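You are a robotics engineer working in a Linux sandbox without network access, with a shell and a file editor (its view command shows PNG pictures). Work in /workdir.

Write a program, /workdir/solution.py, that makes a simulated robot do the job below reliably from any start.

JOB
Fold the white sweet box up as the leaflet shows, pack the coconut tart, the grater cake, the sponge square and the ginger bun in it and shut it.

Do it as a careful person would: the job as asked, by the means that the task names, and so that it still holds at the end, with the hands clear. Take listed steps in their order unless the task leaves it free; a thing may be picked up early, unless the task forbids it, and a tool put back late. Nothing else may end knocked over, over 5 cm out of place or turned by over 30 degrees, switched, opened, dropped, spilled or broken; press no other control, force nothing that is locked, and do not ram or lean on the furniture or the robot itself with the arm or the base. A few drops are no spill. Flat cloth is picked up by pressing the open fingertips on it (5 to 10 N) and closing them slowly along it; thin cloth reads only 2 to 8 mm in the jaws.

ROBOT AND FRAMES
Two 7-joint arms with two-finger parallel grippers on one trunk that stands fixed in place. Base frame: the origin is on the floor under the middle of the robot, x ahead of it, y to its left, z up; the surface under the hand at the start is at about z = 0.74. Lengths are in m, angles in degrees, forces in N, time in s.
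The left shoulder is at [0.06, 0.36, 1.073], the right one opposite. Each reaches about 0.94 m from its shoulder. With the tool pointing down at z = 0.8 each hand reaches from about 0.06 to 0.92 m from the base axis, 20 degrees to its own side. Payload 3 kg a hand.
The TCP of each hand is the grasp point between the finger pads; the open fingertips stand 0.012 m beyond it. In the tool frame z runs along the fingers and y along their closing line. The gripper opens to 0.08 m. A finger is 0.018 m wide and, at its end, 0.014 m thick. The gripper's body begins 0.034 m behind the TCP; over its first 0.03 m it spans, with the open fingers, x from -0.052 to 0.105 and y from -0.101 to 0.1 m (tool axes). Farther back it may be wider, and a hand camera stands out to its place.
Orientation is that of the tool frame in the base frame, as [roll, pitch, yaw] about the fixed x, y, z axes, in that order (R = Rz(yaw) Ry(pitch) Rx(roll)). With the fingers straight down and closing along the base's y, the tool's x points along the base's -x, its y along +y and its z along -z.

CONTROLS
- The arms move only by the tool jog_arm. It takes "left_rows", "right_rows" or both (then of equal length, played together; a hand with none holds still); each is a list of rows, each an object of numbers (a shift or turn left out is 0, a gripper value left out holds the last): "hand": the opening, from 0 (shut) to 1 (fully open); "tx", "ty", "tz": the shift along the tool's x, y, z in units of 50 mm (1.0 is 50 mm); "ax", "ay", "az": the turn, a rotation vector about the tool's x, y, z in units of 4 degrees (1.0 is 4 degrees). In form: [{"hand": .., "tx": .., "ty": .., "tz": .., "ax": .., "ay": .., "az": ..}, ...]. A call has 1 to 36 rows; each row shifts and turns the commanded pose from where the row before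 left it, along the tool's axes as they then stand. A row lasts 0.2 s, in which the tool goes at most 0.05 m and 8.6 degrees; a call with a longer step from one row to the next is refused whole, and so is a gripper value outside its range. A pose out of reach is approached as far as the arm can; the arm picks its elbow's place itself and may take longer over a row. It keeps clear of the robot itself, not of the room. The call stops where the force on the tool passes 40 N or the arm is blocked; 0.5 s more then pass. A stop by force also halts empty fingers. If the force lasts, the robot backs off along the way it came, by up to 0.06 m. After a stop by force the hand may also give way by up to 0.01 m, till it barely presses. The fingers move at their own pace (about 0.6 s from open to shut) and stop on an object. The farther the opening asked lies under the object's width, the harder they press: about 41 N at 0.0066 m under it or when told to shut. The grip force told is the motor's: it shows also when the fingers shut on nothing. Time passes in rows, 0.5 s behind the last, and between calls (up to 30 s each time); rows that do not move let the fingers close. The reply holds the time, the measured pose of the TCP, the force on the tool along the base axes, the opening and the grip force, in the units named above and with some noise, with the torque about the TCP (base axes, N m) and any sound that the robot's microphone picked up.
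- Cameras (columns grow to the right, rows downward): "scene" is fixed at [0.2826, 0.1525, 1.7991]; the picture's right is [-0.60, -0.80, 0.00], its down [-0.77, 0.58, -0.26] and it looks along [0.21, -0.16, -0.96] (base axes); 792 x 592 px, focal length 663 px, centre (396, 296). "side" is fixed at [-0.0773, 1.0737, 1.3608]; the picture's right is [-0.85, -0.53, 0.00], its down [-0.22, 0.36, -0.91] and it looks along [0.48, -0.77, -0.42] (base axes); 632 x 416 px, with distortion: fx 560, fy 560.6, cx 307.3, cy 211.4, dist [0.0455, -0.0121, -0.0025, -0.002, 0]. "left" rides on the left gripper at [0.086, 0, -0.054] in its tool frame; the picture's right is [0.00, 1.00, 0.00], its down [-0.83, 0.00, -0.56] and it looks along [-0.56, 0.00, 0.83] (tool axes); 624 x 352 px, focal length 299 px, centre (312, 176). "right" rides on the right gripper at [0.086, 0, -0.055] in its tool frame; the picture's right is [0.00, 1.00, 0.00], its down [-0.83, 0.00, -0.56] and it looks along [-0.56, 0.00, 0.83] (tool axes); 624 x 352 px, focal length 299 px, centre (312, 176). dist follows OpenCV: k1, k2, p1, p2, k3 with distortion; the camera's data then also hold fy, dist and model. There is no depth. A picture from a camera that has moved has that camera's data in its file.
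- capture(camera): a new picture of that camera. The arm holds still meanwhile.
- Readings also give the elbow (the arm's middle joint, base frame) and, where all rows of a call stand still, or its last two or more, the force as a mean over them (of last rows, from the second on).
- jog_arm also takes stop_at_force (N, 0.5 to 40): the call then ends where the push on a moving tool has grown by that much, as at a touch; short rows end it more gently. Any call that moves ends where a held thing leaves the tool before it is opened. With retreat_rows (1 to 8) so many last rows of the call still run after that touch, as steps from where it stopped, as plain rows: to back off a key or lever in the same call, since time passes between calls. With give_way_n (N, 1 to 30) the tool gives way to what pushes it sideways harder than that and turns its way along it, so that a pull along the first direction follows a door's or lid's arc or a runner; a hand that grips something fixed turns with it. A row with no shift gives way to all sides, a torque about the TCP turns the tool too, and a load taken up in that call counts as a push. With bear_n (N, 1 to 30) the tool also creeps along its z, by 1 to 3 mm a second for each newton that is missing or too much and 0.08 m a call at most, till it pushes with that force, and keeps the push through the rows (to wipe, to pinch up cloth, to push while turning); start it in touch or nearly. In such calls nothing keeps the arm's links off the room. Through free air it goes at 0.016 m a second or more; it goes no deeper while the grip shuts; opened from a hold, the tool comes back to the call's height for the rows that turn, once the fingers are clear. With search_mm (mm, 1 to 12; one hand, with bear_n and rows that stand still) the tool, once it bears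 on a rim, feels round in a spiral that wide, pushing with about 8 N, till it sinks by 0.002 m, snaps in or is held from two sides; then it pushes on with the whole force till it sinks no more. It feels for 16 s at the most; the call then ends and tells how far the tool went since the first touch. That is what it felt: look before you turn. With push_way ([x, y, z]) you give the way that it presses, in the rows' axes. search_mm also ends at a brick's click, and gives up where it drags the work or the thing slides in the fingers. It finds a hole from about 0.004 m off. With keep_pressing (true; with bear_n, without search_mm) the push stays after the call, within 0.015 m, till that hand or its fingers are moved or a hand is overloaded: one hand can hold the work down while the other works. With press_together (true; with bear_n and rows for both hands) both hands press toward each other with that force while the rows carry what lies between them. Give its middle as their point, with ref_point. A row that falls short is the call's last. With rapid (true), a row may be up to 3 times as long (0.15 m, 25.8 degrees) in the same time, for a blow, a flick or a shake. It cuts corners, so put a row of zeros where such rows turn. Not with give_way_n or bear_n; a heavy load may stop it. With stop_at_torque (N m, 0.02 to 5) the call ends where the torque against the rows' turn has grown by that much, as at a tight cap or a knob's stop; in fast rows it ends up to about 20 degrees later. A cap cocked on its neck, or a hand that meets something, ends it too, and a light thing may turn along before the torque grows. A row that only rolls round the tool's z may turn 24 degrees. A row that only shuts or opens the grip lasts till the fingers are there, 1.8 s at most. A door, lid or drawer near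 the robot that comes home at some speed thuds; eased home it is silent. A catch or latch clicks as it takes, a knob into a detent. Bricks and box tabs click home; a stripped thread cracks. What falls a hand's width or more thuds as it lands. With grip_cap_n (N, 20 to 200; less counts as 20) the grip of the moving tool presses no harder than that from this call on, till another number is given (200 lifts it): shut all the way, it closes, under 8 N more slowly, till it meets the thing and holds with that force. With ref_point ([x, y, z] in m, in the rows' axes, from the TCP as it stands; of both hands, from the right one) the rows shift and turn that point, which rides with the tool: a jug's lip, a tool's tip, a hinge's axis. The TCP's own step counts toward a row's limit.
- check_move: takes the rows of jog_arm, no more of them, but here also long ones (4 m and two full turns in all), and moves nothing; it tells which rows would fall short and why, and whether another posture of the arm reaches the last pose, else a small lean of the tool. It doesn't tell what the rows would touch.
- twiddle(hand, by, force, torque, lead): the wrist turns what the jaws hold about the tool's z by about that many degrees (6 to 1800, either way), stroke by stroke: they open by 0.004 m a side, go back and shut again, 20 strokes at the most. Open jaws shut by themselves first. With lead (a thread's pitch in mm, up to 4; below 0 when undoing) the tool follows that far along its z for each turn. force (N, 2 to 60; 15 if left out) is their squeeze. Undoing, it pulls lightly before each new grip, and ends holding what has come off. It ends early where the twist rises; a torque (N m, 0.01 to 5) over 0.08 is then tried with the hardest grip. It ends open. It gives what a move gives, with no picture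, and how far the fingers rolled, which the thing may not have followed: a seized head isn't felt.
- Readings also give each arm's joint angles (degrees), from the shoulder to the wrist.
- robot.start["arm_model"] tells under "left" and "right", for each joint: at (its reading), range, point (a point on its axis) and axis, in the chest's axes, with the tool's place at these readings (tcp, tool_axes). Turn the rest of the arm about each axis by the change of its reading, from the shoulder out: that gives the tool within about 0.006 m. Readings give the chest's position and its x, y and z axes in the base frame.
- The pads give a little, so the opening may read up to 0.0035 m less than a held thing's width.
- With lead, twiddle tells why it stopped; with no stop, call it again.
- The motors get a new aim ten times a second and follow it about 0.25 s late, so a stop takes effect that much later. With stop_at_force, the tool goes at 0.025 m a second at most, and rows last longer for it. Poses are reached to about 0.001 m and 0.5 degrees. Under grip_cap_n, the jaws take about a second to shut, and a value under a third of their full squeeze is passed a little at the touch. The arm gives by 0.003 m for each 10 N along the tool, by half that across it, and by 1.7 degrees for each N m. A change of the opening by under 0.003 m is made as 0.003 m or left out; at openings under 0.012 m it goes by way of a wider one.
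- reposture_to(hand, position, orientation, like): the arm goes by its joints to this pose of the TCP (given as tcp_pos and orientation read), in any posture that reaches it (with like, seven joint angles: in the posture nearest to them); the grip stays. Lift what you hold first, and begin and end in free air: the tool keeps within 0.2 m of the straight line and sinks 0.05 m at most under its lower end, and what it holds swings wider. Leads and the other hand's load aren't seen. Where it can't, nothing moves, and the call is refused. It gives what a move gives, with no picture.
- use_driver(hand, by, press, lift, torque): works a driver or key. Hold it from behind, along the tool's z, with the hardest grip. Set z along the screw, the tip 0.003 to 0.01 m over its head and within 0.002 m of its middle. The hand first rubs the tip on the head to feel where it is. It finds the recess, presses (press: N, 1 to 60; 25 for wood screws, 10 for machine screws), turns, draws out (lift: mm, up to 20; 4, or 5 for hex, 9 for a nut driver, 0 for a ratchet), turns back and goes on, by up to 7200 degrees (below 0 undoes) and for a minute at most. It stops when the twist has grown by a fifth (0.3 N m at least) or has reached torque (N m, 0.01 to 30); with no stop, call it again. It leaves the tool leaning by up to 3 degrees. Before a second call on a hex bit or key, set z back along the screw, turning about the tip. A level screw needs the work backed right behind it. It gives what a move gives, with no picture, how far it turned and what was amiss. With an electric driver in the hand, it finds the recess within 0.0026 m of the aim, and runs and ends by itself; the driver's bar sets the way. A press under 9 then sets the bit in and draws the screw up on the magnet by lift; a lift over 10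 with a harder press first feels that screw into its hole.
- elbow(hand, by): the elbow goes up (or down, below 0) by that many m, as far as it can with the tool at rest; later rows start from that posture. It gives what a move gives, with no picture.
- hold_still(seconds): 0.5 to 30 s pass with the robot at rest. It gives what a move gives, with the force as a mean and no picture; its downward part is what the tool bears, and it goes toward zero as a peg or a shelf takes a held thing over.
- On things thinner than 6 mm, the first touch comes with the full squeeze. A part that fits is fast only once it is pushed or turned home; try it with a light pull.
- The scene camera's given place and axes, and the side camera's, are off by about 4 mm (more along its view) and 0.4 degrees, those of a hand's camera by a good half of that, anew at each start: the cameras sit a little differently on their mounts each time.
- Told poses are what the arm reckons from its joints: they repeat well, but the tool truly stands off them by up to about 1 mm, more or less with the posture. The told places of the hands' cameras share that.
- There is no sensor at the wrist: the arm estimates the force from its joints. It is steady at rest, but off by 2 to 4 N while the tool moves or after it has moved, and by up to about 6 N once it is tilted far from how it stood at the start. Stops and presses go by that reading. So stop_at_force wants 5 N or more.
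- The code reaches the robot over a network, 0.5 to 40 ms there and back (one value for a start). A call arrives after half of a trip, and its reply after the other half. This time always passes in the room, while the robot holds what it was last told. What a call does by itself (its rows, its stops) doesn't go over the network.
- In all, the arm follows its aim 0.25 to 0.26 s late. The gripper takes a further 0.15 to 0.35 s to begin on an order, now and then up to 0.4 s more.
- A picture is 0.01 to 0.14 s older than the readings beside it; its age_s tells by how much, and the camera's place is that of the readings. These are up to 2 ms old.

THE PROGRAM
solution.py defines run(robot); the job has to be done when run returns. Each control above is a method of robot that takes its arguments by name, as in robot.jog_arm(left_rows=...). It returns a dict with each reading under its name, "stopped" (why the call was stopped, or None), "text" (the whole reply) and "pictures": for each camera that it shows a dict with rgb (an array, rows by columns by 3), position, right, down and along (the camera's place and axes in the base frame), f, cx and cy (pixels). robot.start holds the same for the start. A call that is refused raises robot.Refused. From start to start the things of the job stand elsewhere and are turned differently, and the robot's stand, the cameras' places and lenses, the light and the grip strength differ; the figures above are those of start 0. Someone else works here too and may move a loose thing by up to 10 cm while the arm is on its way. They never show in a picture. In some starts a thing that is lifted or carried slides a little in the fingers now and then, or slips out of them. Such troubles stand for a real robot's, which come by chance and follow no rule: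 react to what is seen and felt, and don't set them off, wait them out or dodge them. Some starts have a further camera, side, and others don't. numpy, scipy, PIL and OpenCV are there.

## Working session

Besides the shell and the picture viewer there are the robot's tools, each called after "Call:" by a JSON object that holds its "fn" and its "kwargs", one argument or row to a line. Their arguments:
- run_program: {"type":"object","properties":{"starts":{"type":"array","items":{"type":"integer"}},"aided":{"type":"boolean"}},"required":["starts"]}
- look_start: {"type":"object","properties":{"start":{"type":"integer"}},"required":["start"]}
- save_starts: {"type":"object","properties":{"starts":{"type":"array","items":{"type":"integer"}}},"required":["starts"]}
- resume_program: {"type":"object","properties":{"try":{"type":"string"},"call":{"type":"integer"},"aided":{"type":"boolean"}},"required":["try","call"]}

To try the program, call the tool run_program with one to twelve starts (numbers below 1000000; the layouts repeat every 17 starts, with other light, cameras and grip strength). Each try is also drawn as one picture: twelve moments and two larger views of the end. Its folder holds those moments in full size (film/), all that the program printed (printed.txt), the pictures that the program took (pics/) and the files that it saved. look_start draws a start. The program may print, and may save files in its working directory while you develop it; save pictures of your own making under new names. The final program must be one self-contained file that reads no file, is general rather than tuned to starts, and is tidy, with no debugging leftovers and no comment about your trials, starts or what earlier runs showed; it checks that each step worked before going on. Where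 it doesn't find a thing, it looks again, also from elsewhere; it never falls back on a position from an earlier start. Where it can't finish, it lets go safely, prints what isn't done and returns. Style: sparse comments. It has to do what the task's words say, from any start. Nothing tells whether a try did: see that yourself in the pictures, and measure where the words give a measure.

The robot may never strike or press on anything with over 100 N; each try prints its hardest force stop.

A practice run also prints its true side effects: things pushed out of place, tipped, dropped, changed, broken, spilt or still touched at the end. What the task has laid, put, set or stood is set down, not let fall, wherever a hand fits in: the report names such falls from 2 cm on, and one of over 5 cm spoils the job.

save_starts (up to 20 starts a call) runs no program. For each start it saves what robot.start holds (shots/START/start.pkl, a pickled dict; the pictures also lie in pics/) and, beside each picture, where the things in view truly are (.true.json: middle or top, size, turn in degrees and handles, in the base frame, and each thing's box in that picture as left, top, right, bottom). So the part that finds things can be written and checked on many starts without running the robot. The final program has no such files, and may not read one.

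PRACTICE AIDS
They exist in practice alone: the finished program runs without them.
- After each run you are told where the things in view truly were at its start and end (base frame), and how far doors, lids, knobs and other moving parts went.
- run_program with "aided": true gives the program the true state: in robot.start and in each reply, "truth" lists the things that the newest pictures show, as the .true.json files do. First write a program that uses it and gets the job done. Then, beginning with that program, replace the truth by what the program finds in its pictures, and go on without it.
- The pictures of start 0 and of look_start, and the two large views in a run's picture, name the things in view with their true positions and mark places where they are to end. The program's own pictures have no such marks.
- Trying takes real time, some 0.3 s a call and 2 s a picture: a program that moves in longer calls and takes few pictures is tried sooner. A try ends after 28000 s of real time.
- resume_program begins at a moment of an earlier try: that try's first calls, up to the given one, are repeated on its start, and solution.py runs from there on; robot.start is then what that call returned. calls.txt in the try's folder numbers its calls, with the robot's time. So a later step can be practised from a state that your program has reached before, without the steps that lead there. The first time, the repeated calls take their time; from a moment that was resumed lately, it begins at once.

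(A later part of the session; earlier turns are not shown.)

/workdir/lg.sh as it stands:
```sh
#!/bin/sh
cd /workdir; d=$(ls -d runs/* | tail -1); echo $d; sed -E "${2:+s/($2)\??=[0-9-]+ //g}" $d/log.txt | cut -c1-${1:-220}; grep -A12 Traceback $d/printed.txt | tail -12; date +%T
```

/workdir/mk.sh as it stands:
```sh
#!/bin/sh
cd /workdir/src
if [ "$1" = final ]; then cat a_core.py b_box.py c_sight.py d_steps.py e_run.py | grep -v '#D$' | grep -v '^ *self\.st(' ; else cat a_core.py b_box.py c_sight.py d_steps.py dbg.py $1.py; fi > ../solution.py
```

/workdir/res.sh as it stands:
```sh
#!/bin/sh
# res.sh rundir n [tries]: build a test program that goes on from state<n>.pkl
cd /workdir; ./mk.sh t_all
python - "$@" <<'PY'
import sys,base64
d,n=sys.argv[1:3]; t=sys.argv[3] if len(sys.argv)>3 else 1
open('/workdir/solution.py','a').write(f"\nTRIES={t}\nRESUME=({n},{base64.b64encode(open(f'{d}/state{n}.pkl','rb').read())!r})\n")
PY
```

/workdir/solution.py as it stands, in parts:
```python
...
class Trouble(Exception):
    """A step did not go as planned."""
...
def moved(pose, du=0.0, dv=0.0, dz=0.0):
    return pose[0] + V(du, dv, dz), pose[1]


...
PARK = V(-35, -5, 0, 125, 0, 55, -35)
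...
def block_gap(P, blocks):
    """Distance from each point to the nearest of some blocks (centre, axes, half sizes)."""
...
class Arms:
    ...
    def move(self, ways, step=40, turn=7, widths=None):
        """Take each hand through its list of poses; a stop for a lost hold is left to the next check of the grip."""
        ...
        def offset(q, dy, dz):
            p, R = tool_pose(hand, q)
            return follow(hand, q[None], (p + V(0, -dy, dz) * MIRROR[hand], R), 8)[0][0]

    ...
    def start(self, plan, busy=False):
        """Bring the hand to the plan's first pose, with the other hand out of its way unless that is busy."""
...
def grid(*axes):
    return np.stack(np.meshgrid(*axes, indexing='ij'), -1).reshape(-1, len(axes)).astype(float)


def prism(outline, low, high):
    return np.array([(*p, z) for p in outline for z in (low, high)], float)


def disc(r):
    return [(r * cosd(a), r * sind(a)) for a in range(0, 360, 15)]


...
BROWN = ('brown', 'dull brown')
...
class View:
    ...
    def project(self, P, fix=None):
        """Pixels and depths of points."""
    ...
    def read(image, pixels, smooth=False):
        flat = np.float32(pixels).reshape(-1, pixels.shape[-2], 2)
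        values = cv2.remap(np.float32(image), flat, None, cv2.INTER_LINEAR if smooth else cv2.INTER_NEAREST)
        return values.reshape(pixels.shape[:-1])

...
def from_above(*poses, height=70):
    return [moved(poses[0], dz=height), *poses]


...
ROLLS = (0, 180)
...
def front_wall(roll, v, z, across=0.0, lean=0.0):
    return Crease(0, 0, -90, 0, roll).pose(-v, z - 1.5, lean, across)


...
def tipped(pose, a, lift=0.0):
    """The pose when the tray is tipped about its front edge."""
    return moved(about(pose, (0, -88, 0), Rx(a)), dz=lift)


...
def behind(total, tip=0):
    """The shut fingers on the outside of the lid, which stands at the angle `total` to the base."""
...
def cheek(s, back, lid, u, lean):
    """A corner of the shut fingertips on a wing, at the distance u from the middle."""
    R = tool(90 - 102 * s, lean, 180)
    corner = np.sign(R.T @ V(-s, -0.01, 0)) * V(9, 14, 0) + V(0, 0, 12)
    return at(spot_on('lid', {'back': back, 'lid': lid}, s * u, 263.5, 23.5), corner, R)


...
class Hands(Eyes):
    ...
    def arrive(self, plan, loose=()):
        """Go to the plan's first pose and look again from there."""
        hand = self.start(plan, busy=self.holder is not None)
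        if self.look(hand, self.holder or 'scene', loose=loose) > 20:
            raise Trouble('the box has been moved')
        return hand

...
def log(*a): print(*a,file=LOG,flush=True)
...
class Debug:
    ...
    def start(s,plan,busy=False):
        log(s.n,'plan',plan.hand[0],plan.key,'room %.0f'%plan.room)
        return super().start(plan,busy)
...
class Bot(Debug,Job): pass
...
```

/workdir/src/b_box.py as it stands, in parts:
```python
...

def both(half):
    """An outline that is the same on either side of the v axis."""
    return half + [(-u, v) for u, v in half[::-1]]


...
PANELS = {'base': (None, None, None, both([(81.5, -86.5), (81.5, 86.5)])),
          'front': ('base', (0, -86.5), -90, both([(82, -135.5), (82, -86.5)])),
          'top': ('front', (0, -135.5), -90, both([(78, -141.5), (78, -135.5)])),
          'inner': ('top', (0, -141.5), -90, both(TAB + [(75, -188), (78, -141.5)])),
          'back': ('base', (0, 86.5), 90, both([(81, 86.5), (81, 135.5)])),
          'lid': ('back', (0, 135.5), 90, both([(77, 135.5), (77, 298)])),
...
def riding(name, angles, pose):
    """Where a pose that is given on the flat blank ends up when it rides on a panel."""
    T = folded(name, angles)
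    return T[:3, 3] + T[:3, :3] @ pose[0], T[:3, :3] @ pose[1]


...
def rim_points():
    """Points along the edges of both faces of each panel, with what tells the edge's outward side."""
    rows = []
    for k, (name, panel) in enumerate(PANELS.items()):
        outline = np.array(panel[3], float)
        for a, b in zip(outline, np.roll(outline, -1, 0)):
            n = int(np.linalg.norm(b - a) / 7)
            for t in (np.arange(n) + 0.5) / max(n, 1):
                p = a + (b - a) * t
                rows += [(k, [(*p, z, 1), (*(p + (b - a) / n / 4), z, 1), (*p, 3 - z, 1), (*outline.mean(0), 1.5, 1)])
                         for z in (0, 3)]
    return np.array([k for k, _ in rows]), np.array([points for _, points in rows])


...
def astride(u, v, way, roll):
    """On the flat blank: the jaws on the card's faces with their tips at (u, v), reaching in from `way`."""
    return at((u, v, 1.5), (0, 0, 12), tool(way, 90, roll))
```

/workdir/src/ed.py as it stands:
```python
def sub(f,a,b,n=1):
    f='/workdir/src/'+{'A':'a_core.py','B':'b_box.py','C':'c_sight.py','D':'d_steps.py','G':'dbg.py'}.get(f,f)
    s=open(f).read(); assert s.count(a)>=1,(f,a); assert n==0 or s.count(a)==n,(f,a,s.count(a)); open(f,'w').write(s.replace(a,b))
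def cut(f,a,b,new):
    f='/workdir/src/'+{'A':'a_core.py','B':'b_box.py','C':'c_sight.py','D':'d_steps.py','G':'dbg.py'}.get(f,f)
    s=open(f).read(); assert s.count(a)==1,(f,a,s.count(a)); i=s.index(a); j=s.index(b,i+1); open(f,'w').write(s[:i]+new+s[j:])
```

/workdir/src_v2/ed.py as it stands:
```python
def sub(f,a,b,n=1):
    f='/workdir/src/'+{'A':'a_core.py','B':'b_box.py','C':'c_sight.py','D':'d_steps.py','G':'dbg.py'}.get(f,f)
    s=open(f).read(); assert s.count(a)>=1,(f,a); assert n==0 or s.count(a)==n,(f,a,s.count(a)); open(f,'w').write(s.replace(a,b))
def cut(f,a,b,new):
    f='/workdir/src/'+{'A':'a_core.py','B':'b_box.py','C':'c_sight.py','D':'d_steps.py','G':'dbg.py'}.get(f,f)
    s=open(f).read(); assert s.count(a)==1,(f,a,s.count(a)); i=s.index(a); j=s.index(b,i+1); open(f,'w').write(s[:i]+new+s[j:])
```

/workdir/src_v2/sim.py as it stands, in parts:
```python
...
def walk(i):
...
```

```bash
cd /workdir; ./lg.sh 230 | head -70
```

```text
runs/148_start56
412 == fold_front t=611
412 == fold_ear 1 -1 t=611
412 plan r (-90, 86) room 59
415 look rl d0 sh0.93 [560. 201.   4.] err[-0.1 -0.4 -0.1]  0.4s
419 seize r[  95. -124.   40.] e[0.1 0.2 0.9] w2.5/38 BW=-1.5 LB=88 RB=92 LID=1.6 RW=0.6 LW?=1.2 LS?=85 RS=86 FW=0.5 RF=-15 box[0.1 0.4 2. ] 0 t0
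421 ear r[ 44. -70.  44.] e[ 0.3 -0.2  0.6] w2.5/38 LB=88 RB=92 LID=0.7 RW=0.6 LW?=1.2 LS?=85 RS=86 FW=0.5 RF=108 box[0.1 0.4 1. ] 0 t0
427 look rl d1 sh0.81 [560. 201.   4.] err[ 0.5 -0.4  0. ] RF=71(60)~15.0 0.6s
427 == fold_ear -1 -1 t=632
427 plan r (90, 86) room 51
430 look rl d1 sh0.88 [560. 201.   4.] err[ 0.1 -0.2 -0.1]  0.3s
434 seize r[ -97. -124.   39.] e[ 0.4 -0.3 -0.5] w2.6/38 LB=88 RB=92 LID=0.6 RW=0.6 LW?=1.1 LS=86 RS?=86 FW=0.5 RF?=60 LF=-18 box[-0.1  0.2  2. ] 0 t0
436 ear r[-44. -70.  42.] e[-0.   0.4 -0.3] w2.6/38 LB=88 RB=92 LID=0.6 RW?=0.6 LW?=1.1 LS=86 RS?=86 FW=0.5 RF=60 LF=108 box[-0.1  0.2  2. ] 0 t0
442 look rl d1 sh0.89 [560. 200.   4.] err[-0.1 -0.7 -0.3] RF=72(60) LB=92(88) LF=61(60)~3.3 0.5s
442 == raise_front t=652
442 plan r 0 room 48
445 look rl d0 sh0.83 [560. 200.   4.] err[-0.  -1.  -0.2] RF=72(60) LB=92(88) 0.3s
448 table r[   0. -156.   15.] e[ 0.3 -0.4  2.8] w74.2/1 LB=88 RB=92 LID=0.6 RW=0.6 LW?=1.1 LS?=86 RS?=86 FW=0.5 RF=60 LF=60 box[0.1 1.  2. ] 0 t0
454 prelude r[  -0. -155.   16.] e[-0.1  0.1 -0.1] w74.0/0 LB=88 RB=92 LID=0.5 RW=0.6 LW?=1.1 LS?=86 RS?=86 FW=0.5 RF=60 LF=60 box[0.2 2.  2. ] 0 t0
469 stroke r[   1. -127.   62.] e[ 1.4 -2.   0.2] w74.6/2 LB=88 RB=92 LID=0.5 RW=0.6 LW?=1.1 LS?=86 RS?=86 FW=4 RF=60 WT=39 IW=14 LF=60 box[0.2 3.  1. ] 0 t0
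473 look rl d1 sh0.88 [560. 201.   4.] err[ 0.4 -0.8 -0.2] WT=19(18)~2.3 RF=72(60) LB=92(88) 0.6s
477 shut r[   0. -176.   30.] e[0.3 1.1 7. ] w10.6/38 LB=88 RB=92 LID=0.5 RW=0.6 LW?=1.1 LS?=86 RS?=86 RF=60 WT=21 IW=11 LF=60 box[-0.4  0.8  2. ] 0 t0
479 flip r[   0. -156.   54.] e[ 0.3 -1.5  0.7] w2.2/38 LB=88 RB=92 LID=0.5 RW=0.6 LW?=1.1 LS?=86 RS?=86 FW=3.4 RF=60 WT=44 IW=21 LF=60 box[-0.4  0.8  1. ] 0 t0
481 front up r[  1. -80. 102.] e[ 0.6 -1.1  0.9] w2.2/38 BW=0.4 LB=88 RB=92 LID=0.5 RW=0.6 LW?=1.1 LS?=86 RS?=86 FW=74 RF=84 WT=28 IW=9 LF=84 box[0.7 1.8 2. ] 0 t1
487 look rl d0 sh0.87 [560. 201.   4.] err[ 0.5 -0.9 -0.1] FW=39(38)~1.9 WT=24(23)~4.6 LF=61(65) 0.8s
487 plan r 0 room 53
490 LOOK FAILED sh0.31 [560. 201.   4.] err[ 0.5 -0.9 -0.1] LF=61(65)
490 TROUBLE the box does not look as it should
490 halt l[ -0. 130.  18.] e[1.5 1.2 7.3] w70.2/0 r[   0. -200.  130.] e[ 0.3 -0.4 -0. ] w22.1/0 LB=88 RB=92 LID=0.5 RW=0.6 LW=1.1 LS?=86 RS?=86 FW=38 RF?=66 WT=23 IW=8 LF=65 box[-0.4  0.9  2. ] 0 t0
497 plan l (-40, 0) room 88
499 plan r (50, 0) room 221
503 look slr d1 sh0.99 [560. 202.   4.] err[ 0.1  0.1 -0.3] FW=38(38)~1.3 WT=23(23)~9.0 IW=7(8)~9.0 RF=66(65)~2.2 LF=65(65)~4.1 1.2s
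503 == fold_front t=729
503 make_room front 1.0s
503 plan l (0, 126, 90, 18, 180) room 43
506 look ls d0 sh0.97 [560. 202.   4.] err[ 0.  -0.2 -0.2]  0.5s
509 hold l[  0. 130.  18.] e[ 0.1 -0.1  7.5] w70.0/0 LB=88 RB=92 RW=0.6 LW=1.1 LS=72 RS=72 FW?=38 RF=65 WT?=23 IW?=8 LF?=65 box[-0.   0.2  1. ] 0 t0
509 plan r 0 room 53
512 look rl d1 sh0.74 [560. 203.   4.] err[ 0.3  0.3 -0. ] FW=47(38) WT=17(23) IW=0(8) 0.3s
515 roll r[   0. -183.   85.] e[ 0.2 -0.1  0.5] w51.8/0 LB=88 RB=92 RW?=0.6 LW=1.1 LS?=72 RS?=72 FW=38 RF=65 WT=27 IW=9 LF=65 box[-0.3 -0.2  1. ] 0 t0
516 roll r[   0. -145.   95.] e[-0.1 -0.   0.3] w51.8/0 LB=88 RB=92 RW?=0.6 LW=1.1 LS?=72 RS?=72 FW=60 RF=78 WT=33 IW=11 LF=77 box[-0.3 -0.2  1. ] 0 t0
517 roll r[  -0. -115.   88.] e[-0.1  0.9  1.6] w52.0/0 LB=88 RB=92 RW?=0.6 LW=1.1 LS?=72 RS?=72 FW=73 RF=83 WT=48 IW=18 LF=83 box[-0.3 -0.2  1. ] 0 t0
518 roll r[  0. -96.  76.] e[0.1 1.9 3.7] w52.1/1 LB=88 RB=92 RW?=0.6 LW=1.1 LS?=72 RS?=72 FW=85 RF=100 WT=57 IW=23 LF=101 box[-0.3 -0.2  1. ] 0 t0
519 roll r[  0. -88.  66.] e[0.2 1.4 6.2] w51.7/0 LB=88 RB=92 RW?=0.6 LW?=1.1 LS=85 RS?=72 FW=91 RF=106 WT=64 IW=26 LF=107 box[-0.3 -0.2  1. ] 0 t0
520 roll r[  0. -88.  65.] e[ 0.4  1.6 15.1] w51.1/0 LB=88 RB=92 RW?=0.6 LW?=1.1 LS?=85 RS=85 FW=91 RF=106 WT=63 IW=29 LF=107 box[-0.3 -0.2  1. ] 0 t0
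521 eased r[  1. -97.  64.] e[0.5 0.8 2.5] w52.2/1 LB=88 RB=92 RW?=0.6 LW?=1.1 LS=88 RS?=85 FW=81 RF=89 WT=81 IW=23 LF=89 box[-0.3 -0.2  1. ] 0 t0
522 roll r[  1. -89.  53.] e[0.9 1.1 2.6] w52.1/0 LB=88 RB=92 RW?=0.6 LW?=1.1 LS?=88 RS=90 FW=89 RF=90 WT=97 IW=24 LF=90 box[-0.3 -0.2  1. ] 0 t0
523 roll r[  1. -93.  46.] e[0.7 3.1 3.6] w52.8/3 LB=88 RB=92 RW?=0.6 LW?=1.1 LS?=88 RS=90 FW=89 RF=90 WT=98 IW=43 LF=90 box[-0.3 -0.2  1. ] 0 t0
525 hooked r[  0. -73.  30.] e[0.1 1.1 1.4] w35.9/1 LB=88 RB=92 LID=0.5 RW?=0.6 LW?=1.1 LS=90 RS?=90 FW=88 RF=90 WT=97 IW=46 LF=90 box[-0.4 -1.2  1. ] 0 t0
530 pinched r[  1. -84.  29.] e[ 0.8 -0.   0.6] w9.1/38 LB=88 RB=91 RW?=0.6 LW?=1.1 LS?=90 RS=89 FW=90 RF=90 WT=78 IW=102 LF=90 box[0.8 0.7 2. ] 0 t0
534 light r[  1. -83.  24.] e[ 0.9  0.5 -0.3] w9.4/5 LB=88 RB=91 RW?=0.6 LW?=1.1 LS?=90 RS=89 FW=90 RF=90 WT=79 IW=101 LF=90 box[0.8 0.7 2. ] 0 t0
535 jog_arm TEXT ['heard: click, click'] STOP None
538 palm r[  1. -83.  19.] e[0.9 0.8 5.9] w9.4/5 LB=87 RB=91 RW?=0.6 LW?=1.1 LS?=90 RS=89 FW=90 RF=90 WT=82 IW=98 LF=90 box[0.8 0.7 1. ] 0 t0
540 top r[  1. -82.  19.] e[1.3 1.5 6.8] w14.4/0 LB=87 RB=91 RW?=0.6 LW?=1.1 LS?=90 RS=89 FW=90 RF=90 WT=83 IW=96 LF=90 box[0.8 0.7 1. ] 0 t0
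543 == fold_lid_parts t=782
543 make_room lid 0.6s
543 plan r (0, 0) room 42
546 look rs d1 sh0.95 [560. 204.   3.] err[-1.3 -0.1 -0.4] WT=90(84) IW=90(95) 0.5s
550 seize r[  0. -83.  39.] e[ 0.1  0.2 -0.2] w9.4/38 LB=87 RB=91 RW?=0.6 LW?=1.1 LS=89 RS?=89 FW=90 RF=90 WT=83 IW=97 LF=90 box[1.3 1.1 2. ] -0 t0
550 == fold_flap t=788
550 plan l 0 room 41
553 look lr d1 sh0.95 [560. 204.   3.] err[-1.  -0.6  0. ] WT=90(83) IW=90(97) 0.3s
558 seize l[ -0. 284. 231.] e[-0.1  0.3 -0. ] w2.3/38 LB?=87 RB?=91 LID=-0.7 RW?=0.6 LW=1.0 LS=89 RS=89 FL=1.0 FW=90 RF=90 WT=83 IW=97 LF=90 box[  1.4 -11.5  74. ] -0 t29
560 back up l[ -0. 100. 249.] e[-0.1  0.4  0.4] w2.3/38 r[  0. -84.  40.] e[-0.  -0.3  0.1] w9.4/38 LB?=87 RB?=91 LID=8 RW?=0.6 LW=1.0 LS=89 RS=89 FL=-14 FW=90 RF=90 WT=83 IW=97 LF=90 box[ 2.  -0.5  2. ] -0 t0
563 122 l[ -0. 278.  35.] e[ 0.2 -0.1  0. ] w2.3/38 r[  0. -84.  40.] e[-0.  -0.5 -0. ] w9.4/38 LB?=87 RB?=91 LID=-0.4 RW=0.5 LW=1.0 LS=89 RS?=89 FL=121 FW=90 RF=90 WT=83 IW=97 LF=90 box[ 2.  -0.5  2. ] -0 t0
568 flat l[  1. 262.  19.] e[0.6 0.1 2.9] w16.7/1 LB?=87 RB?=91 RW=0.5 LW=1.0 LS=89 RS?=89 FL=172 FW=90 RF=90 WT=83 IW=98 LF=90 box[ 2.  -0.5  2. ] -0 t0
572 look ls d1 sh0.97 [561. 204.   3.] err[-1.4 -0.2 -0.4] WT=90(83) IW=90(97) FL=100(100)~1.4 0.7s
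572 == fold_wing 1 t=827
572 plan l 0 room 52
576 look lr d1 sh0.94 [562. 204.   3.] err[-0.4 -0.8 -0.2] WT=90(83) IW=90(98) 0.3s
```

```bash
cd /workdir; cat src/vl.py; ls runs/148_start56/ | grep -i "look49\|look51\|v48\|v49\|v51"; ls runs/148_start56/pics | head -30
```

```text
# vl.py dir n [k]: redo look n offline and draw it
import sys; sys.path.insert(0,'/workdir/src')
from off import *
def redo(d,n):
    st,vs,loose,T,F=pickle.load(open(f'{d}/look{n}.pkl','rb'))
    b=restore(st); views=b.blind([load_view(b,d,k) for k in vs]); return b,views,loose,T,F
if __name__=='__main__':
    d,n=sys.argv[1],int(sys.argv[2]); b,views,loose,T,F=redo(d,n)
    if 'true' in sys.argv: b.angles.update(T); b.spot=F
    elif 'prior' not in sys.argv:
        try: b.look(views=views,loose=loose)
        except Trouble as t: print(t)
    print(b.spot,F,{k:(round(a),T.get(k)) for k,a in b.angles.items() if abs(a)>2})
    show(b,views,k=float(sys.argv[3]) if len(sys.argv)>3 else 1,cols=2)
look490.pkl
look512.pkl
v486.pkl
v487.pkl
v489.pkl
v490.pkl
v497.pkl
v499.pkl
v511.pkl
v512.pkl
462_right.json
462_right.png
463_left.json
463_left.png
474_right.json
474_right.png
475_left.json
475_left.png
477_right.json
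477_right.png
478_left.json
478_left.png
490_right.json
490_right.png
491_left.json
491_left.png
493_right.json
493_right.png
494_left.json
494_left.png
522_right.json
522_right.png
523_left.json
523_left.png
536_right.json
536_right.png
537_left.json
537_left.png
539_right.json
539_right.png
```

```bash
cd /workdir; cat src/off.py; python src/vl.py runs/148_start56 490 1.4 prior
```

```text
import sys,pickle,time,json,os; sys.path.insert(0,'/workdir/dev')
os.environ['OPENBLAS_NUM_THREADS']='1'
from starts import truth
for f in ('a_core','b_box','c_sight','d_steps'):
    if os.path.exists(f'/workdir/src/{f}.py'): exec(compile(open(f'/workdir/src/{f}.py').read(),f'/workdir/src/{f}.py','exec'))
np.set_printoptions(suppress=True, precision=1, linewidth=200)
BOX=[(533,143,5),(382,224,-16),(517,191,50),(500,208,-7),(650,253,14),(615,233,-31),(603,341,6),(593,156,24),(594,172,26),(636,156,10),(635,219,5),(574,115,11),(570,195,19),(597,219,11),(564,172,41),(601,178,-2),(609,234,-19)]
log=lambda *a: None
def bot(i,cls=None):
    class R:
        start=pickle.load(open(f'/workdir/shots/{i}/start.pkl','rb'))
        Refused=KeyError
        def capture(camera): return R.start
    return (cls or Eyes)(R)
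def draw(b,view,rgb,k=2,reach=3):
    im=rgb[...,::-1].copy(); im[~view.clear]//=2; im=cv2.resize(im,None,fx=k,fy=k,interpolation=cv2.INTER_CUBIC)
    T=b.rim(np.r_[b.spot,list(b.angles.values())][None]); pts=np.einsum('nij,nkj->nki',T[0,RIM_PANEL],RIM)
    for P in b.solids(b.angles):
        n=len(P)//2; cv2.polylines(im,[np.int32((view.project(P[n:])[0]+.5)*k*8)],True,(255,200,0),1,cv2.LINE_AA,3)
    i,p,nr,sc,_=view.outline(pts,b.solids(b.angles))
    if len(i):
      m=view.edges(p,nr,np.clip(reach*sc,2,22))
      for q,n,d,s in zip(p,nr,m,sc):
        col=(255,0,255) if np.isnan(d) else (0,255,0) if abs(d/s)<2.5*np.hypot(.7,.5/s) else (0,255,255)
        cv2.circle(im,tuple(map(int,(q+.5+n*np.nan_to_num(d))*k)),2,col,-1)
    return im
import glob
def load_view(b,d,n):
    last,camera,pic=pickle.load(open(f'{d}/v{n}.pkl','rb')); pic=dict(pic); pic['rgb']=cv2.imdecode(pic['rgb'],1)
    class R:
        Refused=KeyError
        def capture(camera): return {**last,'text':'','pictures':{camera:pic}}
    b.robot=R; v=b.view(camera); v.rgb=pic['rgb']; v.n=n; return v
def nums(d,pre='v'): return sorted(int(os.path.basename(f)[len(pre):-4]) for f in glob.glob(f'{d}/{pre}[0-9]*.pkl'))
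def restore(st):
    b=bot(0,Job)
    for k,v in st.items(): setattr(b,k,v)
    b.fix={c:np.r_[f,np.zeros(13-len(f))] for c,f in b.fix.items()}
    return b
def show(b,views,k=1,cols=2,reach=3,out='/tmp/m.png'):
    ims=[draw(b,v,v.rgb,k,reach) for v in views]; H=max(a.shape[0] for a in ims); W=max(a.shape[1] for a in ims)
    ims=[cv2.copyMakeBorder(a,0,H-a.shape[0],0,W-a.shape[1],0) for a in ims]
    while len(ims)%cols: ims.append(ims[0]*0)
    cv2.imwrite(out,np.vstack([np.hstack(ims[i:i+cols]) for i in range(0,len(ims),cols)]))
def at_state(d,n):
    st,aim,*last=pickle.load(open(f'{d}/state{n}.pkl','rb')); b=restore(st)
    if last: b.last=last[0]
    else: load_view(b,d,max(k for k in nums(d) if k<=n))
    b.aim=aim; return b
[560.5 201.1   3.7] [560.  202.    3.8] {'front': (39, 38.1), 'top': (24, 23.1), 'inner': (6, 7.8), 'far side': (84, None), 'far back ear': (89, 91.5), 'far front ear': (63, None), 'near side': (79, None), 'near back ear': (91, 88.1), 'near front ear': (61, 64.9)}
```

View /tmp/m.png

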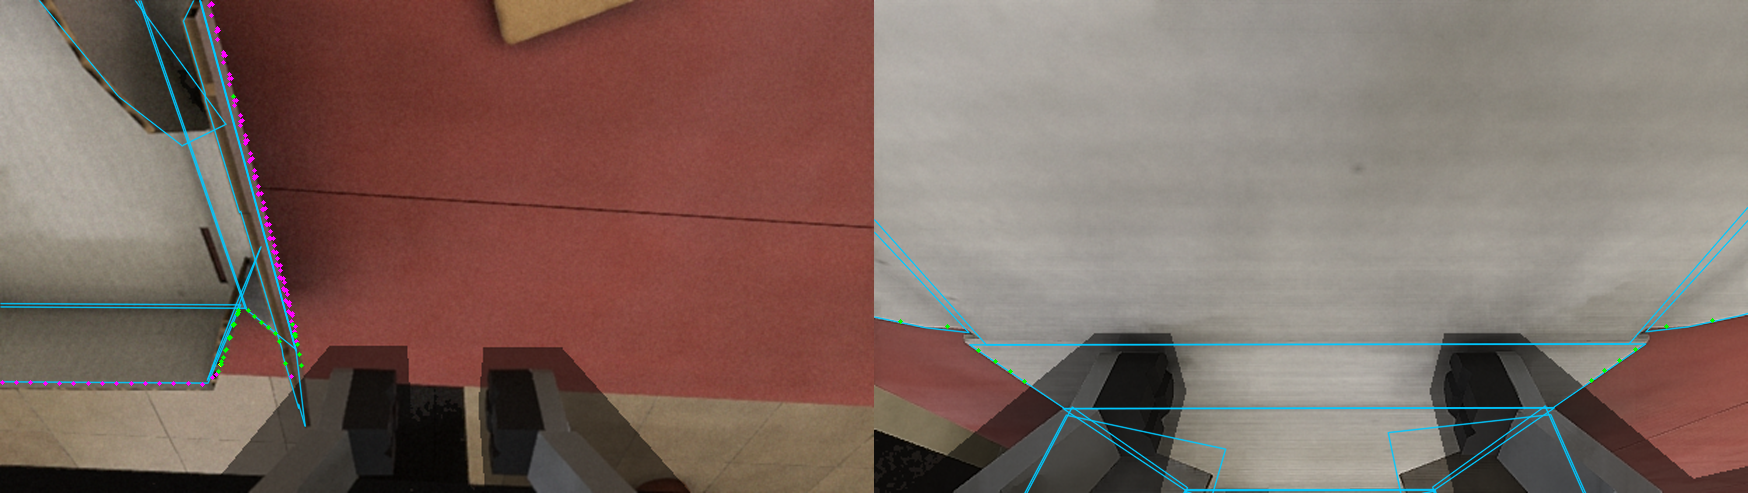

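```bash
cd /workdir; for f in runs/1[12345]*/log.txt; do grep -H -B1 "LOOK FAILED" $f | cut -c1-200; done | tail -40; echo; for f in runs/1[2345]*/log.txt; do grep -H -B1 " look .* sh0\.7" $f | cut -c1-170; done | tail -60; grep -n "loose" src/d_steps.py | grep -n "arrive\|begin"
```

```text
runs/123_start0/log.txt-X 40 20 0 3.5/3/1.0/-1.2 3.0/4/3.6/-1.0 3.2/3/6.5/-0.9 3.1/3/10.2/-0.6 2.9/4/13.3/-0.3 2.9/4/16.2/0.6 3.0/4/20.6/0.2 2.6/4/26.4/-0.5 2.9/3/30.9/-0.4 2.9/3/35.0/-0.5 2.9/3/39.5/
runs/123_start0/log.txt:103 LOOK FAILED sh0.59 [531. 143.   6.] err[ 2.  -4.  -1.3] RS=0(16)
runs/131_start41/log.txt-516 plan r 0 room 38
runs/131_start41/log.txt:519 LOOK FAILED sh0.01 [631. 242. -10.] err[ 70.5  38.8 -14. ] WT=103(77) IW=84(102) LID=6(-0)
--
runs/131_start41/log.txt-760 plan r 0 room 58
runs/131_start41/log.txt:765 LOOK FAILED sh0.36 [623.  98.  15.] err[ 62.5 -20.9  -4.6] WT=103(77) IW=83(102)
runs/131_start46/log.txt-529 plan r 0 room 38
runs/131_start46/log.txt:532 LOOK FAILED sh0.37 [617. 237.  17.] err[46.3 44.3 13.6] WT=103(81) IW=83(98)
runs/142_start33/log.txt-400 plan r (50, 0) room 221
runs/142_start33/log.txt:404 LOOK FAILED sh0.00 [627. 200.  -9.] err[-169.9  531.7   90.4] FW=52~15.0 WT=54~15.0 IW=60~15.0
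--
runs/142_start33/log.txt-409 plan r (50, 0) room 221
runs/142_start33/log.txt:413 LOOK FAILED sh0.00 [627. 200.  -9.] err[-169.9  531.7   90.4] FW=52~15.0 WT=54~15.0 IW=60~15.0
runs/145_start33/log.txt-404 plan r (50, 0) room 221
runs/145_start33/log.txt:408 LOOK FAILED sh0.10 [628. 199.  -9.] err[ 113.3 -285.6   -8.8] WT=90(82) BW=0(6)~1.5 LID=0(8)~3.5 FL=0(35)~13.6
--
runs/145_start33/log.txt-413 plan r (50, 0) room 221
runs/145_start33/log.txt:417 LOOK FAILED sh0.09 [628. 199.  -9.] err[ 114.3 -283.6   -8.6] WT=90(82) BW=0(6)~3.0 LID=0(8)~5.4 FL=0(35)~14.2
--
runs/145_start33/log.txt-422 plan r (50, 0) room 221
runs/145_start33/log.txt:426 LOOK FAILED sh0.07 [628. 199.  -9.] err[ 114.3 -283.6   -8.8] WT=90(82) BW=0(6)~2.5 LID=0(8)~4.7 FL=0(35)~12.5
--
runs/145_start33/log.txt-431 plan r (50, 0) room 221
runs/145_start33/log.txt:435 LOOK FAILED sh0.06 [628. 199.  -9.] err[ 115.3 -282.6   -8.6] WT=90(82) BW=0(6)~4.0 LID=0(7)~6.5 FL=0(35)~13.6
runs/148_start56/log.txt-487 plan r 0 room 53
runs/148_start56/log.txt:490 LOOK FAILED sh0.31 [560. 201.   4.] err[ 0.5 -0.9 -0.1] LF=61(65)

runs/123_start14/log.txt-X 40 20 0 3.1/4/0.9/-0.9 2.7/4/3.9/-0.8 3.0/4/7.2/-0.7 3.1/4/10.6/-0.5 2.9/5/13.3/0.1 3.3/5/16.0/1.3 2.5/5/22.1/-0.1 2.8/4/27.1/-0.5 3.1/4/31.2/-
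runs/123_start14/log.txt:103 look lr d2 sh0.73 [565. 172.  42.] err[ 2.6  1.5 -0.1] RS=0(17) 0.3s
runs/123_start4/log.txt-X 40 20 0 2.8/4/1.2/-1.2 2.0/4/4.1/-1.0 3.0/4/7.4/-0.9 2.4/4/10.5/-0.6 2.3/5/13.1/0.3 3.0/5/18.0/0.2 2.9/5/22.3/0.0 2.6/5/27.3/-0.6 2.9/4/31.8/-0.
runs/123_start4/log.txt:98 look lr d26 sh0.79 [612. 273.  16.] err[-3.4 23.5  0.3] RS=0(17) 0.5s
runs/124_start17/log.txt-194 plan l 90 room 44
runs/124_start17/log.txt:197 look lr d0 sh0.76 [557. 237.   4.] err[ 0.1 -1.2  0.2] LF=-10(-14) 0.2s
runs/124_start20/log.txt-194 plan l 90 room 41
runs/124_start20/log.txt:197 look lr d0 sh0.78 [529. 200.   4.] err[ 0.3 -2.3 -0.1]  0.2s
runs/124_start22/log.txt-363 plan l 90 room 47
runs/124_start22/log.txt:366 look lr d1 sh0.74 [599. 243. -24.] err[ 0.2 -2.2 -0.1] LF=-10(-16) 0.2s
runs/124_start25/log.txt-204 plan l 90 room 41
runs/124_start25/log.txt:207 look lr d0 sh0.74 [561. 202.   3.] err[ 0.3 -0.8 -0.1] LF=-10(-14) 0.2s
runs/124_start27/log.txt-195 plan l 90 room 42
runs/124_start27/log.txt:198 look lr d1 sh0.79 [563. 200.   4.] err[ 0.6 -0.3 -0.2]  0.2s
runs/124_start28/log.txt-406 plan r 0 room 53
runs/124_start28/log.txt:409 look rl d1 sh0.72 [559. 214.   4.] err[0.3 0.7 0. ] WT=78(70) IW=13(106) RF=80(90) LF=66(90) 0.3s
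runs/130_start30/log.txt-234 plan r -90 room 59
runs/130_start30/log.txt:237 look rl d0 sh0.79 [560. 200.   4.] err[ 1.  -0.9 -0.2]  0.3s
--
runs/130_start30/log.txt-337 plan r 0 room 53
runs/130_start30/log.txt:340 look rl d1 sh0.73 [561. 203.   4.] err[-0.2  0.9 -0.2] FW=47(37) WT=16(30) 0.3s
runs/130_start31/log.txt-113 plan l 0 room 62
runs/130_start31/log.txt:116 look lr d1 sh0.78 [560. 200.   4.] err[ 1.1 -0.5 -0.1]  0.3s
--
runs/130_start31/log.txt-233 plan r -90 room 59
runs/130_start31/log.txt:236 look rl d1 sh0.78 [563. 200.   3.] err[ 0.8 -1.1 -0.1]  0.3s
runs/130_start32/log.txt-181 plan l 90 room 41
runs/130_start32/log.txt:184 look lr d0 sh0.79 [599. 175.  -1.] err[ 0.1 -1.8  0.1] LF=-10(-15) 0.2s
runs/130_start33/log.txt-236 plan r -90 room 70
runs/130_start33/log.txt:239 look rl d1 sh0.71 [627. 199.  -8.] err[-0.2 -0.8 -0.1]  0.2s
runs/130_start34/log.txt-195 plan l 90 room 43
runs/130_start34/log.txt:198 look lr d1 sh0.78 [561. 201.  -9.] err[ 0.3 -1.   0.2] LF=-10(-15) 0.3s
--
runs/130_start34/log.txt-234 plan r -90 room 64
runs/130_start34/log.txt:237 look rl d1 sh0.78 [561. 201.  -8.] err[-0.3 -0.7  0.2]  0.3s
runs/130_start38/log.txt-227 plan r -90 room 60
runs/130_start38/log.txt:230 look rl d1 sh0.77 [560. 236.   4.] err[-0.  -0.1 -0. ]  0.4s
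runs/131_start41/log.txt-301 plan r -90 room 55
runs/131_start41/log.txt:304 look rl d0 sh0.77 [562. 202.   3.] err[ 0.2 -0.4  0.1]  0.3s
runs/131_start43/log.txt-245 plan l 90 room 54
runs/131_start43/log.txt:248 look lr d1 sh0.79 [636. 154.  11.] err[ 0.2 -1.8  0.4]  0.3s
--
runs/131_start43/log.txt-316 plan r -90 room 59
runs/131_start43/log.txt:319 look rl d0 sh0.75 [560. 200.   4.] err[-0.4 -0.5  0.2] LB=96(88) 0.3s
runs/131_start46/log.txt-301 plan r -90 room 54
runs/131_start46/log.txt:304 look rl d0 sh0.76 [518. 178.  18.] err[ 0.6 -0.   0.4]  0.3s
runs/148_start56/log.txt-509 plan r 0 room 53
runs/148_start56/log.txt:512 look rl d1 sh0.74 [560. 203.   4.] err[ 0.3  0.3 -0. ] FW=47(38) WT=17(23) IW=0(8) 0.3s
1:257:    def arrive(self, plan, loose=()):
3:264:    def begin(self, ways, loose=()):
4:267:        return self.arrive(plan, loose), plan.key
```

```bash
cd /workdir; PYTHONPATH=src python - <<'E'
from ed import *
sub('D','''    def arrive(self, plan, loose=()):
        """Go to the plan's first pose and look again from there."""
        hand = self.start(plan, busy=self.holder is not None)
        if self.look(hand, self.holder or 'scene', loose=loose) > 20:
            raise Trouble('the box has been moved')
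        return hand

    def begin(self, ways, loose=()):
''','''    def arrive(self, plan):
        """Go to the plan's first pose and look again from there; a held box may also be checked by the other cameras."""
        hand = self.start(plan, busy=self.holder is not None)
        try:
            shift = self.look(hand, self.holder or 'scene')
        except Trouble:
            if not self.holder:
                raise
            shift = self.look(self.holder, 'scene')
        if shift > 20:
            raise Trouble('the box has been moved')
        return hand

    def begin(self, ways):
''',1)
sub('D','return self.arrive(plan, loose), plan.key','return self.arrive(plan), plan.key',1)
E
sed -n 438,446p runs/148_start56/calls.txt | cut -c1-120; ./res.sh runs/148_start56 442 4; cat >> solution.py <<'E'
_look=Bot.look
def look(s,*c,**k):
    if s.holder and len(c)==2 and 'scene' not in c and not k: 
        log('forced failure'); raise Trouble('forced')
    return _look(s,*c,**k)
Bot.look=look
E
python -c "import solution"
```

```text
438 649.8 s jog_arm
439 651.1 s jog_arm
440 651.8 s jog_arm
441 651.8 s capture
442 651.8 s capture
443 654.2 s reposture_to
444 654.2 s capture
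445 654.3 s capture
446 656.0 s jog_arm
```

Call:
{"fn": "resume_program", "kwargs": {
  "try": "148_start56",
  "call": 442,
  "aided": true
}}

```text
start 56: the program ran to its end; ended at 1198 s after 406 calls; force stops 0; side effects: none; picture: runs/149_start56/film.png
truly, at the start (base frame, m): white sweet box middle [0.615, 0.233, 0.741], turned -31.0 degrees; coconut tart middle [0.789, -0.263, 0.762], turned 23.0 degrees; white sweet box inside top [0.616, 0.235, 0.743], turned -31.0 degrees; grater cake middle [0.757, -0.187, 0.762], turned 27.0 degrees; sponge square middle [0.725, -0.112, 0.762], turned 18.0 degrees; ginger bun middle [0.693, -0.036, 0.762], turned 23.0 degrees; white sweet box left side middle [0.524, 0.288, 0.741], turned to 0.0 degrees (shut 90.0, open 0.0); white sweet box left back ear middle [0.581, 0.383, 0.741], turned to 0.0 degrees (shut 90.0, open 0.0); white sweet box left front ear middle [0.466, 0.191, 0.741], turned to -0.0 degrees (shut 90.0, open 0.0); white sweet box back wall middle [0.672, 0.329, 0.741], turned to -0.0 degrees (shut 90.0, open 0.0); white sweet box front wall middle [0.558, 0.138, 0.741], turned to -0.0 degrees (shut 90.0, open 0.0); white sweet box wall top middle [0.544, 0.114, 0.741], turned to -0.0 degrees (shut 90.0, open 0.0); white sweet box right side middle [0.706, 0.179, 0.741], turned to 0.0 degrees (shut 90.0, open 0.0); white sweet box inner wall middle [0.53, 0.09, 0.741], turned to 0.0 degrees (shut 90.0, open 0.0); white sweet box right back ear middle [0.763, 0.274, 0.741], turned to 0.0 degrees (shut 90.0, open 0.0); white sweet box right front ear middle [0.648, 0.082, 0.741], turned to -0.0 degrees (shut 90.0, open 0.0)
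truly, at the end (base frame, m): white sweet box middle [0.562, 0.12, 0.741], turned 20.0 degrees; coconut tart middle [0.58, 0.165, 0.753], turned 88.0 degrees; white sweet box inside top [0.562, 0.121, 0.743], turned 20.0 degrees; grater cake middle [0.515, 0.143, 0.753], turned 155.0 degrees; sponge square middle [0.606, 0.1, 0.753], turned 64.0 degrees; ginger bun middle [0.541, 0.078, 0.753], turned 88.0 degrees
truly, parts that move: white sweet box left side turns from 90 (shut) to 0 (open) degrees: 0 at the start, 0 to 90 on the way, 89.4 at the end; white sweet box left back ear turns from 90 (shut) to 0 (open) degrees: 0 at the start, 0 to 90.1 on the way, 90 at the end; white sweet box left front ear turns from 90 (shut) to 0 (open) degrees: -0 at the start, -18 to 107.9 on the way, 89.6 at the end; white sweet box back wall turns from 90 (shut) to 0 (open) degrees: -0 at the start, -1.5 to 90.3 on the way, 90.3 at the end; white sweet box front wall turns from 90 (shut) to 0 (open) degrees: -0 at the start, -0.2 to 90.5 on the way, 89.5 at the end; white sweet box wall top turns from 90 (shut) to 0 (open) degrees: -0 at the start, -0 to 98.2 on the way, 79.4 at the end; white sweet box right side turns from 90 (shut) to 0 (open) degrees: 0 at the start, 0 to 90 on the way, 88.8 at the end; white sweet box inner wall turns from 90 (shut) to 0 (open) degrees: 0 at the start, 0 to 112.7 on the way, 99.6 at the end
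Done.
```

```bash
cd /workdir; ./lg.sh 200 | grep -A1 "forced\|TROUBLE\|FAILED\|END"
```

```text
forced failure
445 look ls d1 sh0.95 [559. 201.   4.] err[-0.7 -0.4 -0.3] RF=72(60) LB=93(88) 0.5s
--
forced failure
490 look ls d1 sh0.96 [560. 201.   4.] err[ 0.5 -0.6 -0. ]  0.5s
--
forced failure
541 look rs d1 sh0.96 [560. 203.   4.] err[-0.9 -0.2 -0.1] WT=90(83) IW=90(98) 0.5s
--
forced failure
564 look rs d1 sh0.95 [560. 203.   3.] err[-1.2 -0.2 -0.5] WT=90(82) IW=90(98) 0.5s
--
forced failure
587 look rs d1 sh0.96 [559. 203.   3.] err[-0.7  0.1 -0.4] WT=90(81) IW=90(99) 0.5s
--
forced failure
606 look rs d1 sh0.96 [559. 203.   3.] err[-0.5 -0.7 -0.2] WT=90(81) IW=90(100) 0.5s
--
forced failure
631 look rs d0 sh0.97 [560. 204.   2.] err[ 0.1 -0.3 -0.3] WT=89(80) IW=90(99) 0.5s
--
END t=1198 pics 71
19:25:19
```

```bash
cd /workdir; ./mk.sh final; grep -n "log(\|self\.st(\|#D\|PEEK" solution.py; python -c "import solution"; python -m pyflakes solution.py 2>&1 | head; wc solution.py; awk 'length>125{print FILENAME": "FNR": "length}' solution.py; python - <<'E'
import ast,re
src=open('/workdir/solution.py').read(); t=ast.parse(src)
names=[n.name for n in ast.walk(t) if isinstance(n,(ast.FunctionDef,ast.ClassDef))]
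names+=[x.id for n in t.body if isinstance(n,ast.Assign) for tg in n.targets for x in ast.walk(tg) if isinstance(x,ast.Name)]
for n in set(names):
    if len(re.findall(r'\b'+n+r'\b',src))<2: print('unused',n)
import collections
print([n for n,c in collections.Counter(names).items() if c>1])
for f in ast.walk(t):
    if isinstance(f,ast.FunctionDef):
        used={x.id for x in ast.walk(f) if isinstance(x,ast.Name) and isinstance(x.ctx,ast.Load)}
        st={x.id for x in ast.walk(f) if isinstance(x,ast.Name) and isinstance(x.ctx,ast.Store)}|{a.arg for a in f.args.args}
        u=st-used-{'_','self'}
        if u: print(f.name,u)
E
grep -n "#" solution.py
```

```text
555:# log(red / green) and log(green / blue), less those of the table as the same camera sees it
598:        hue = np.log(rgb[..., :2] / rgb[..., 1:])
python3.13: No module named pyflakes
 2004 11692 93096 solution.py
solution.py: 584: 126
solution.py: 622: 128
solution.py: 886: 128
solution.py: 1107: 126
solution.py: 1150: 127
solution.py: 1927: 127
['both', '__init__', 'pose', 'votes', 'clearance']
rim_points {'name'}
88:# ---------------------------------------------------------------- arm model (the left arm mirrors the right)
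469:# ---------------------------------------------------------------- the blank
478:# name: (parent, a point of its crease, the way it runs from there, outline on the flat blank)
553:# ---------------------------------------------------------------- seeing
555:# log(red / green) and log(green / blue), less those of the table as the same camera sees it
579:# name: (the part of it that has its colours, these, openings to try on it, its place in the box)
953:# ---------------------------------------------------------------- poses on the box
954:# A "ways" function gives the variants of one hand's job: for each key, the poses that it has to pass.
1089:# front wall's angle, bend of the strip beyond it, and how far along that strip the finger is
1184:# stage: (the hand that holds, its ways, the ways of each job of the other hand)
1197:# ---------------------------------------------------------------- handling the card
1327:    # ------------------------------------------------------------ finding room on the table
1436:# ---------------------------------------------------------------- the job
1438:# where both arms reach best: for the tray's walls, for the lid, and for shutting
1600:            # the strip springs back and would wedge between half-open jaws
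```

```bash
cd /workdir; awk 'length>121{print FNR": "$0}' solution.py
```

```text
421:                 [offset(start, 0, 150), PARK, offset(goal, 0, 150)], [offset(start, 150, 80), PARK, offset(goal, 150, 80)]]
584:           'ginger bun': (np.vstack([prism(disc(25.5), 0, 12), prism(disc(21), 20, 20)]), BROWN, (55, 48.6, 45.5), (-34, -32))}
622:                 pixels, depth = self.project((P + (P[:, None] - P) * np.linspace(0, 1, 12)[:, None, None, None]).reshape(-1, 3))
886:         outside = np.vstack([grid((-60, 60), np.linspace(-150, 150, 14), [3]), grid((-30, 0, 30), (-195, -175, 175, 195), [3])])
1107:     return {r: from_above(front_wall(r, -130, 33, 38, 10), front_wall(r, -90, 40, 38, 12), front_wall(r, -83.5, 5), height=45)
1127:     return tipped(riding('flap', {'back': back, 'lid': lid, 'flap': bend}, astride(0, 323 + out, 90, roll + 90)), tip, tip)
1150:     return {0: [moved(behind(start, tip), dv=75, dz=30), behind(start, tip), behind(start + 25, tip), behind(70), behind(top)]}
1335:         return min(block_gap(P, others).min(), overhang + min(P[:, 0].min() - x, P[:, 1].min() - low, high - P[:, 1].max()))
1373:         spots = spots[np.argsort([np.linalg.norm((s - best) * (1, 1, 3)) + 0.2 * np.linalg.norm((s - self.spot) * (1, 1, 3))
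1927:             self.move({plan.hand: [cheek(s, *stage, plan.key) for stage in stages] for s, plan in zip((-1, 1), plans)}, **pace)
```

```bash
cd /workdir; PYTHONPATH=src python - <<'E'
from ed import *
sub('A','''                [offset(start, 0, 150), PARK, offset(goal, 0, 150)], [offset(start, 150, 80), PARK, offset(goal, 150, 80)]]''',
'''                [offset(start, 0, 150), PARK, offset(goal, 0, 150)],
                [offset(start, 150, 80), PARK, offset(goal, 150, 80)]]''',1)
sub('C','''          'ginger bun': (np.vstack([prism(disc(25.5), 0, 12), prism(disc(21), 20, 20)]), BROWN, (55, 48.6, 45.5), (-34, -32))}''',
'''          'ginger bun': (np.vstack([prism(disc(25.5), 0, 12), prism(disc(21), 20, 20)]), BROWN,
                         (55, 48.6, 45.5), (-34, -32))}''',1)
sub('C','''                pixels, depth = self.project((P + (P[:, None] - P) * np.linspace(0, 1, 12)[:, None, None, None]).reshape(-1, 3))''',
'''                chords = P + (P[:, None] - P) * np.linspace(0, 1, 12)[:, None, None, None]
                pixels, depth = self.project(chords.reshape(-1, 3))''',1)
sub('C','''        outside = np.vstack([grid((-60, 60), np.linspace(-150, 150, 14), [3]), grid((-30, 0, 30), (-195, -175, 175, 195), [3])])''',
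'''        outside = np.vstack([grid((-60, 60), np.linspace(-150, 150, 14), [3]),
                             grid((-30, 0, 30), (-195, -175, 175, 195), [3])])''',1)
sub('D','''    return {r: from_above(front_wall(r, -130, 33, 38, 10), front_wall(r, -90, 40, 38, 12), front_wall(r, -83.5, 5), height=45)
            for r in ROLLS}''','''    return {r: from_above(front_wall(r, -130, 33, 38, 10), front_wall(r, -90, 40, 38, 12),
                          front_wall(r, -83.5, 5), height=45) for r in ROLLS}''',1)
sub('D','''    return tipped(riding('flap', {'back': back, 'lid': lid, 'flap': bend}, astride(0, 323 + out, 90, roll + 90)), tip, tip)''',
'''    grasp = astride(0, 323 + out, 90, roll + 90)
    return tipped(riding('flap', {'back': back, 'lid': lid, 'flap': bend}, grasp), tip, tip)''',1)
sub('D','''    return {0: [moved(behind(start, tip), dv=75, dz=30), behind(start, tip), behind(start + 25, tip), behind(70), behind(top)]}''',
'''    first = behind(start, tip)
    return {0: [moved(first, dv=75, dz=30), first, behind(start + 25, tip), behind(70), behind(top)]}''',1)
sub('D','''        return min(block_gap(P, others).min(), overhang + min(P[:, 0].min() - x, P[:, 1].min() - low, high - P[:, 1].max()))''',
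'''        to_edge = min(P[:, 0].min() - x, P[:, 1].min() - low, high - P[:, 1].max())
        return min(block_gap(P, others).min(), overhang + to_edge)''',1)
sub('D','''        spots = spots[np.argsort([np.linalg.norm((s - best) * (1, 1, 3)) + 0.2 * np.linalg.norm((s - self.spot) * (1, 1, 3))
                                  for s in spots])]
''','''        from_best, from_here = (np.linalg.norm((spots - s) * (1, 1, 3), axis=1) for s in (best, self.spot))
        spots = spots[np.argsort(from_best + 0.2 * from_here)]
''',1)
sub('D','''            self.move({plan.hand: [cheek(s, *stage, plan.key) for stage in stages] for s, plan in zip((-1, 1), plans)}, **pace)''',
'''            ways = {plan.hand: [cheek(s, *stage, plan.key) for stage in stages] for s, plan in zip((-1, 1), plans)}
            self.move(ways, **pace)''',1)
sub('B','''    for k, (name, panel) in enumerate(PANELS.items()):''','''    for k, panel in enumerate(PANELS.values()):''',1)
sub('B','def both(half):','def symmetric(half):',1)
s=open('src/b_box.py').read().replace('both(','symmetric('); open('src/b_box.py','w').write(s)
E
./mk.sh final; python -c "import solution"; grep -n "both(\|symmetric(" solution.py | cut -c1-130; cp solution.py dev/final_150.py; rm -rf src_v3; cp -r src src_v3
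```

```text
451:    def park_both(self):
472:def symmetric(half):
480:PANELS = {'base': (None, None, None, symmetric([(81.5, -86.5), (81.5, 86.5)])),
481:          'front': ('base', (0, -86.5), -90, symmetric([(82, -135.5), (82, -86.5)])),
482:          'top': ('front', (0, -135.5), -90, symmetric([(78, -141.5), (78, -135.5)])),
483:          'inner': ('top', (0, -141.5), -90, symmetric(TAB + [(75, -188), (78, -141.5)])),
484:          'back': ('base', (0, 86.5), 90, symmetric([(81, 86.5), (81, 135.5)])),
485:          'lid': ('back', (0, 135.5), 90, symmetric([(77, 135.5), (77, 298)])),
486:          'flap': ('lid', (0, 298), 90, symmetric([(72, 298), (60, 338)]))}
1273:        self.park_both()
1468:        self.park_both()
1832:        self.park_both()
1923:        self.park_both()
1933:        def both(stages, **pace):
1938:        both([(back, lid, 115)], widths=dict.fromkeys(HANDS, 0), step=15)
1939:        both([(back, lid, 96)], step=10)
1940:        both([(back, lid, 77.5)], step=3)
1943:                both([(*stage, 77.5)], step=8)
1945:        both([(*LID_PATH[-1], 100)], step=5)
```

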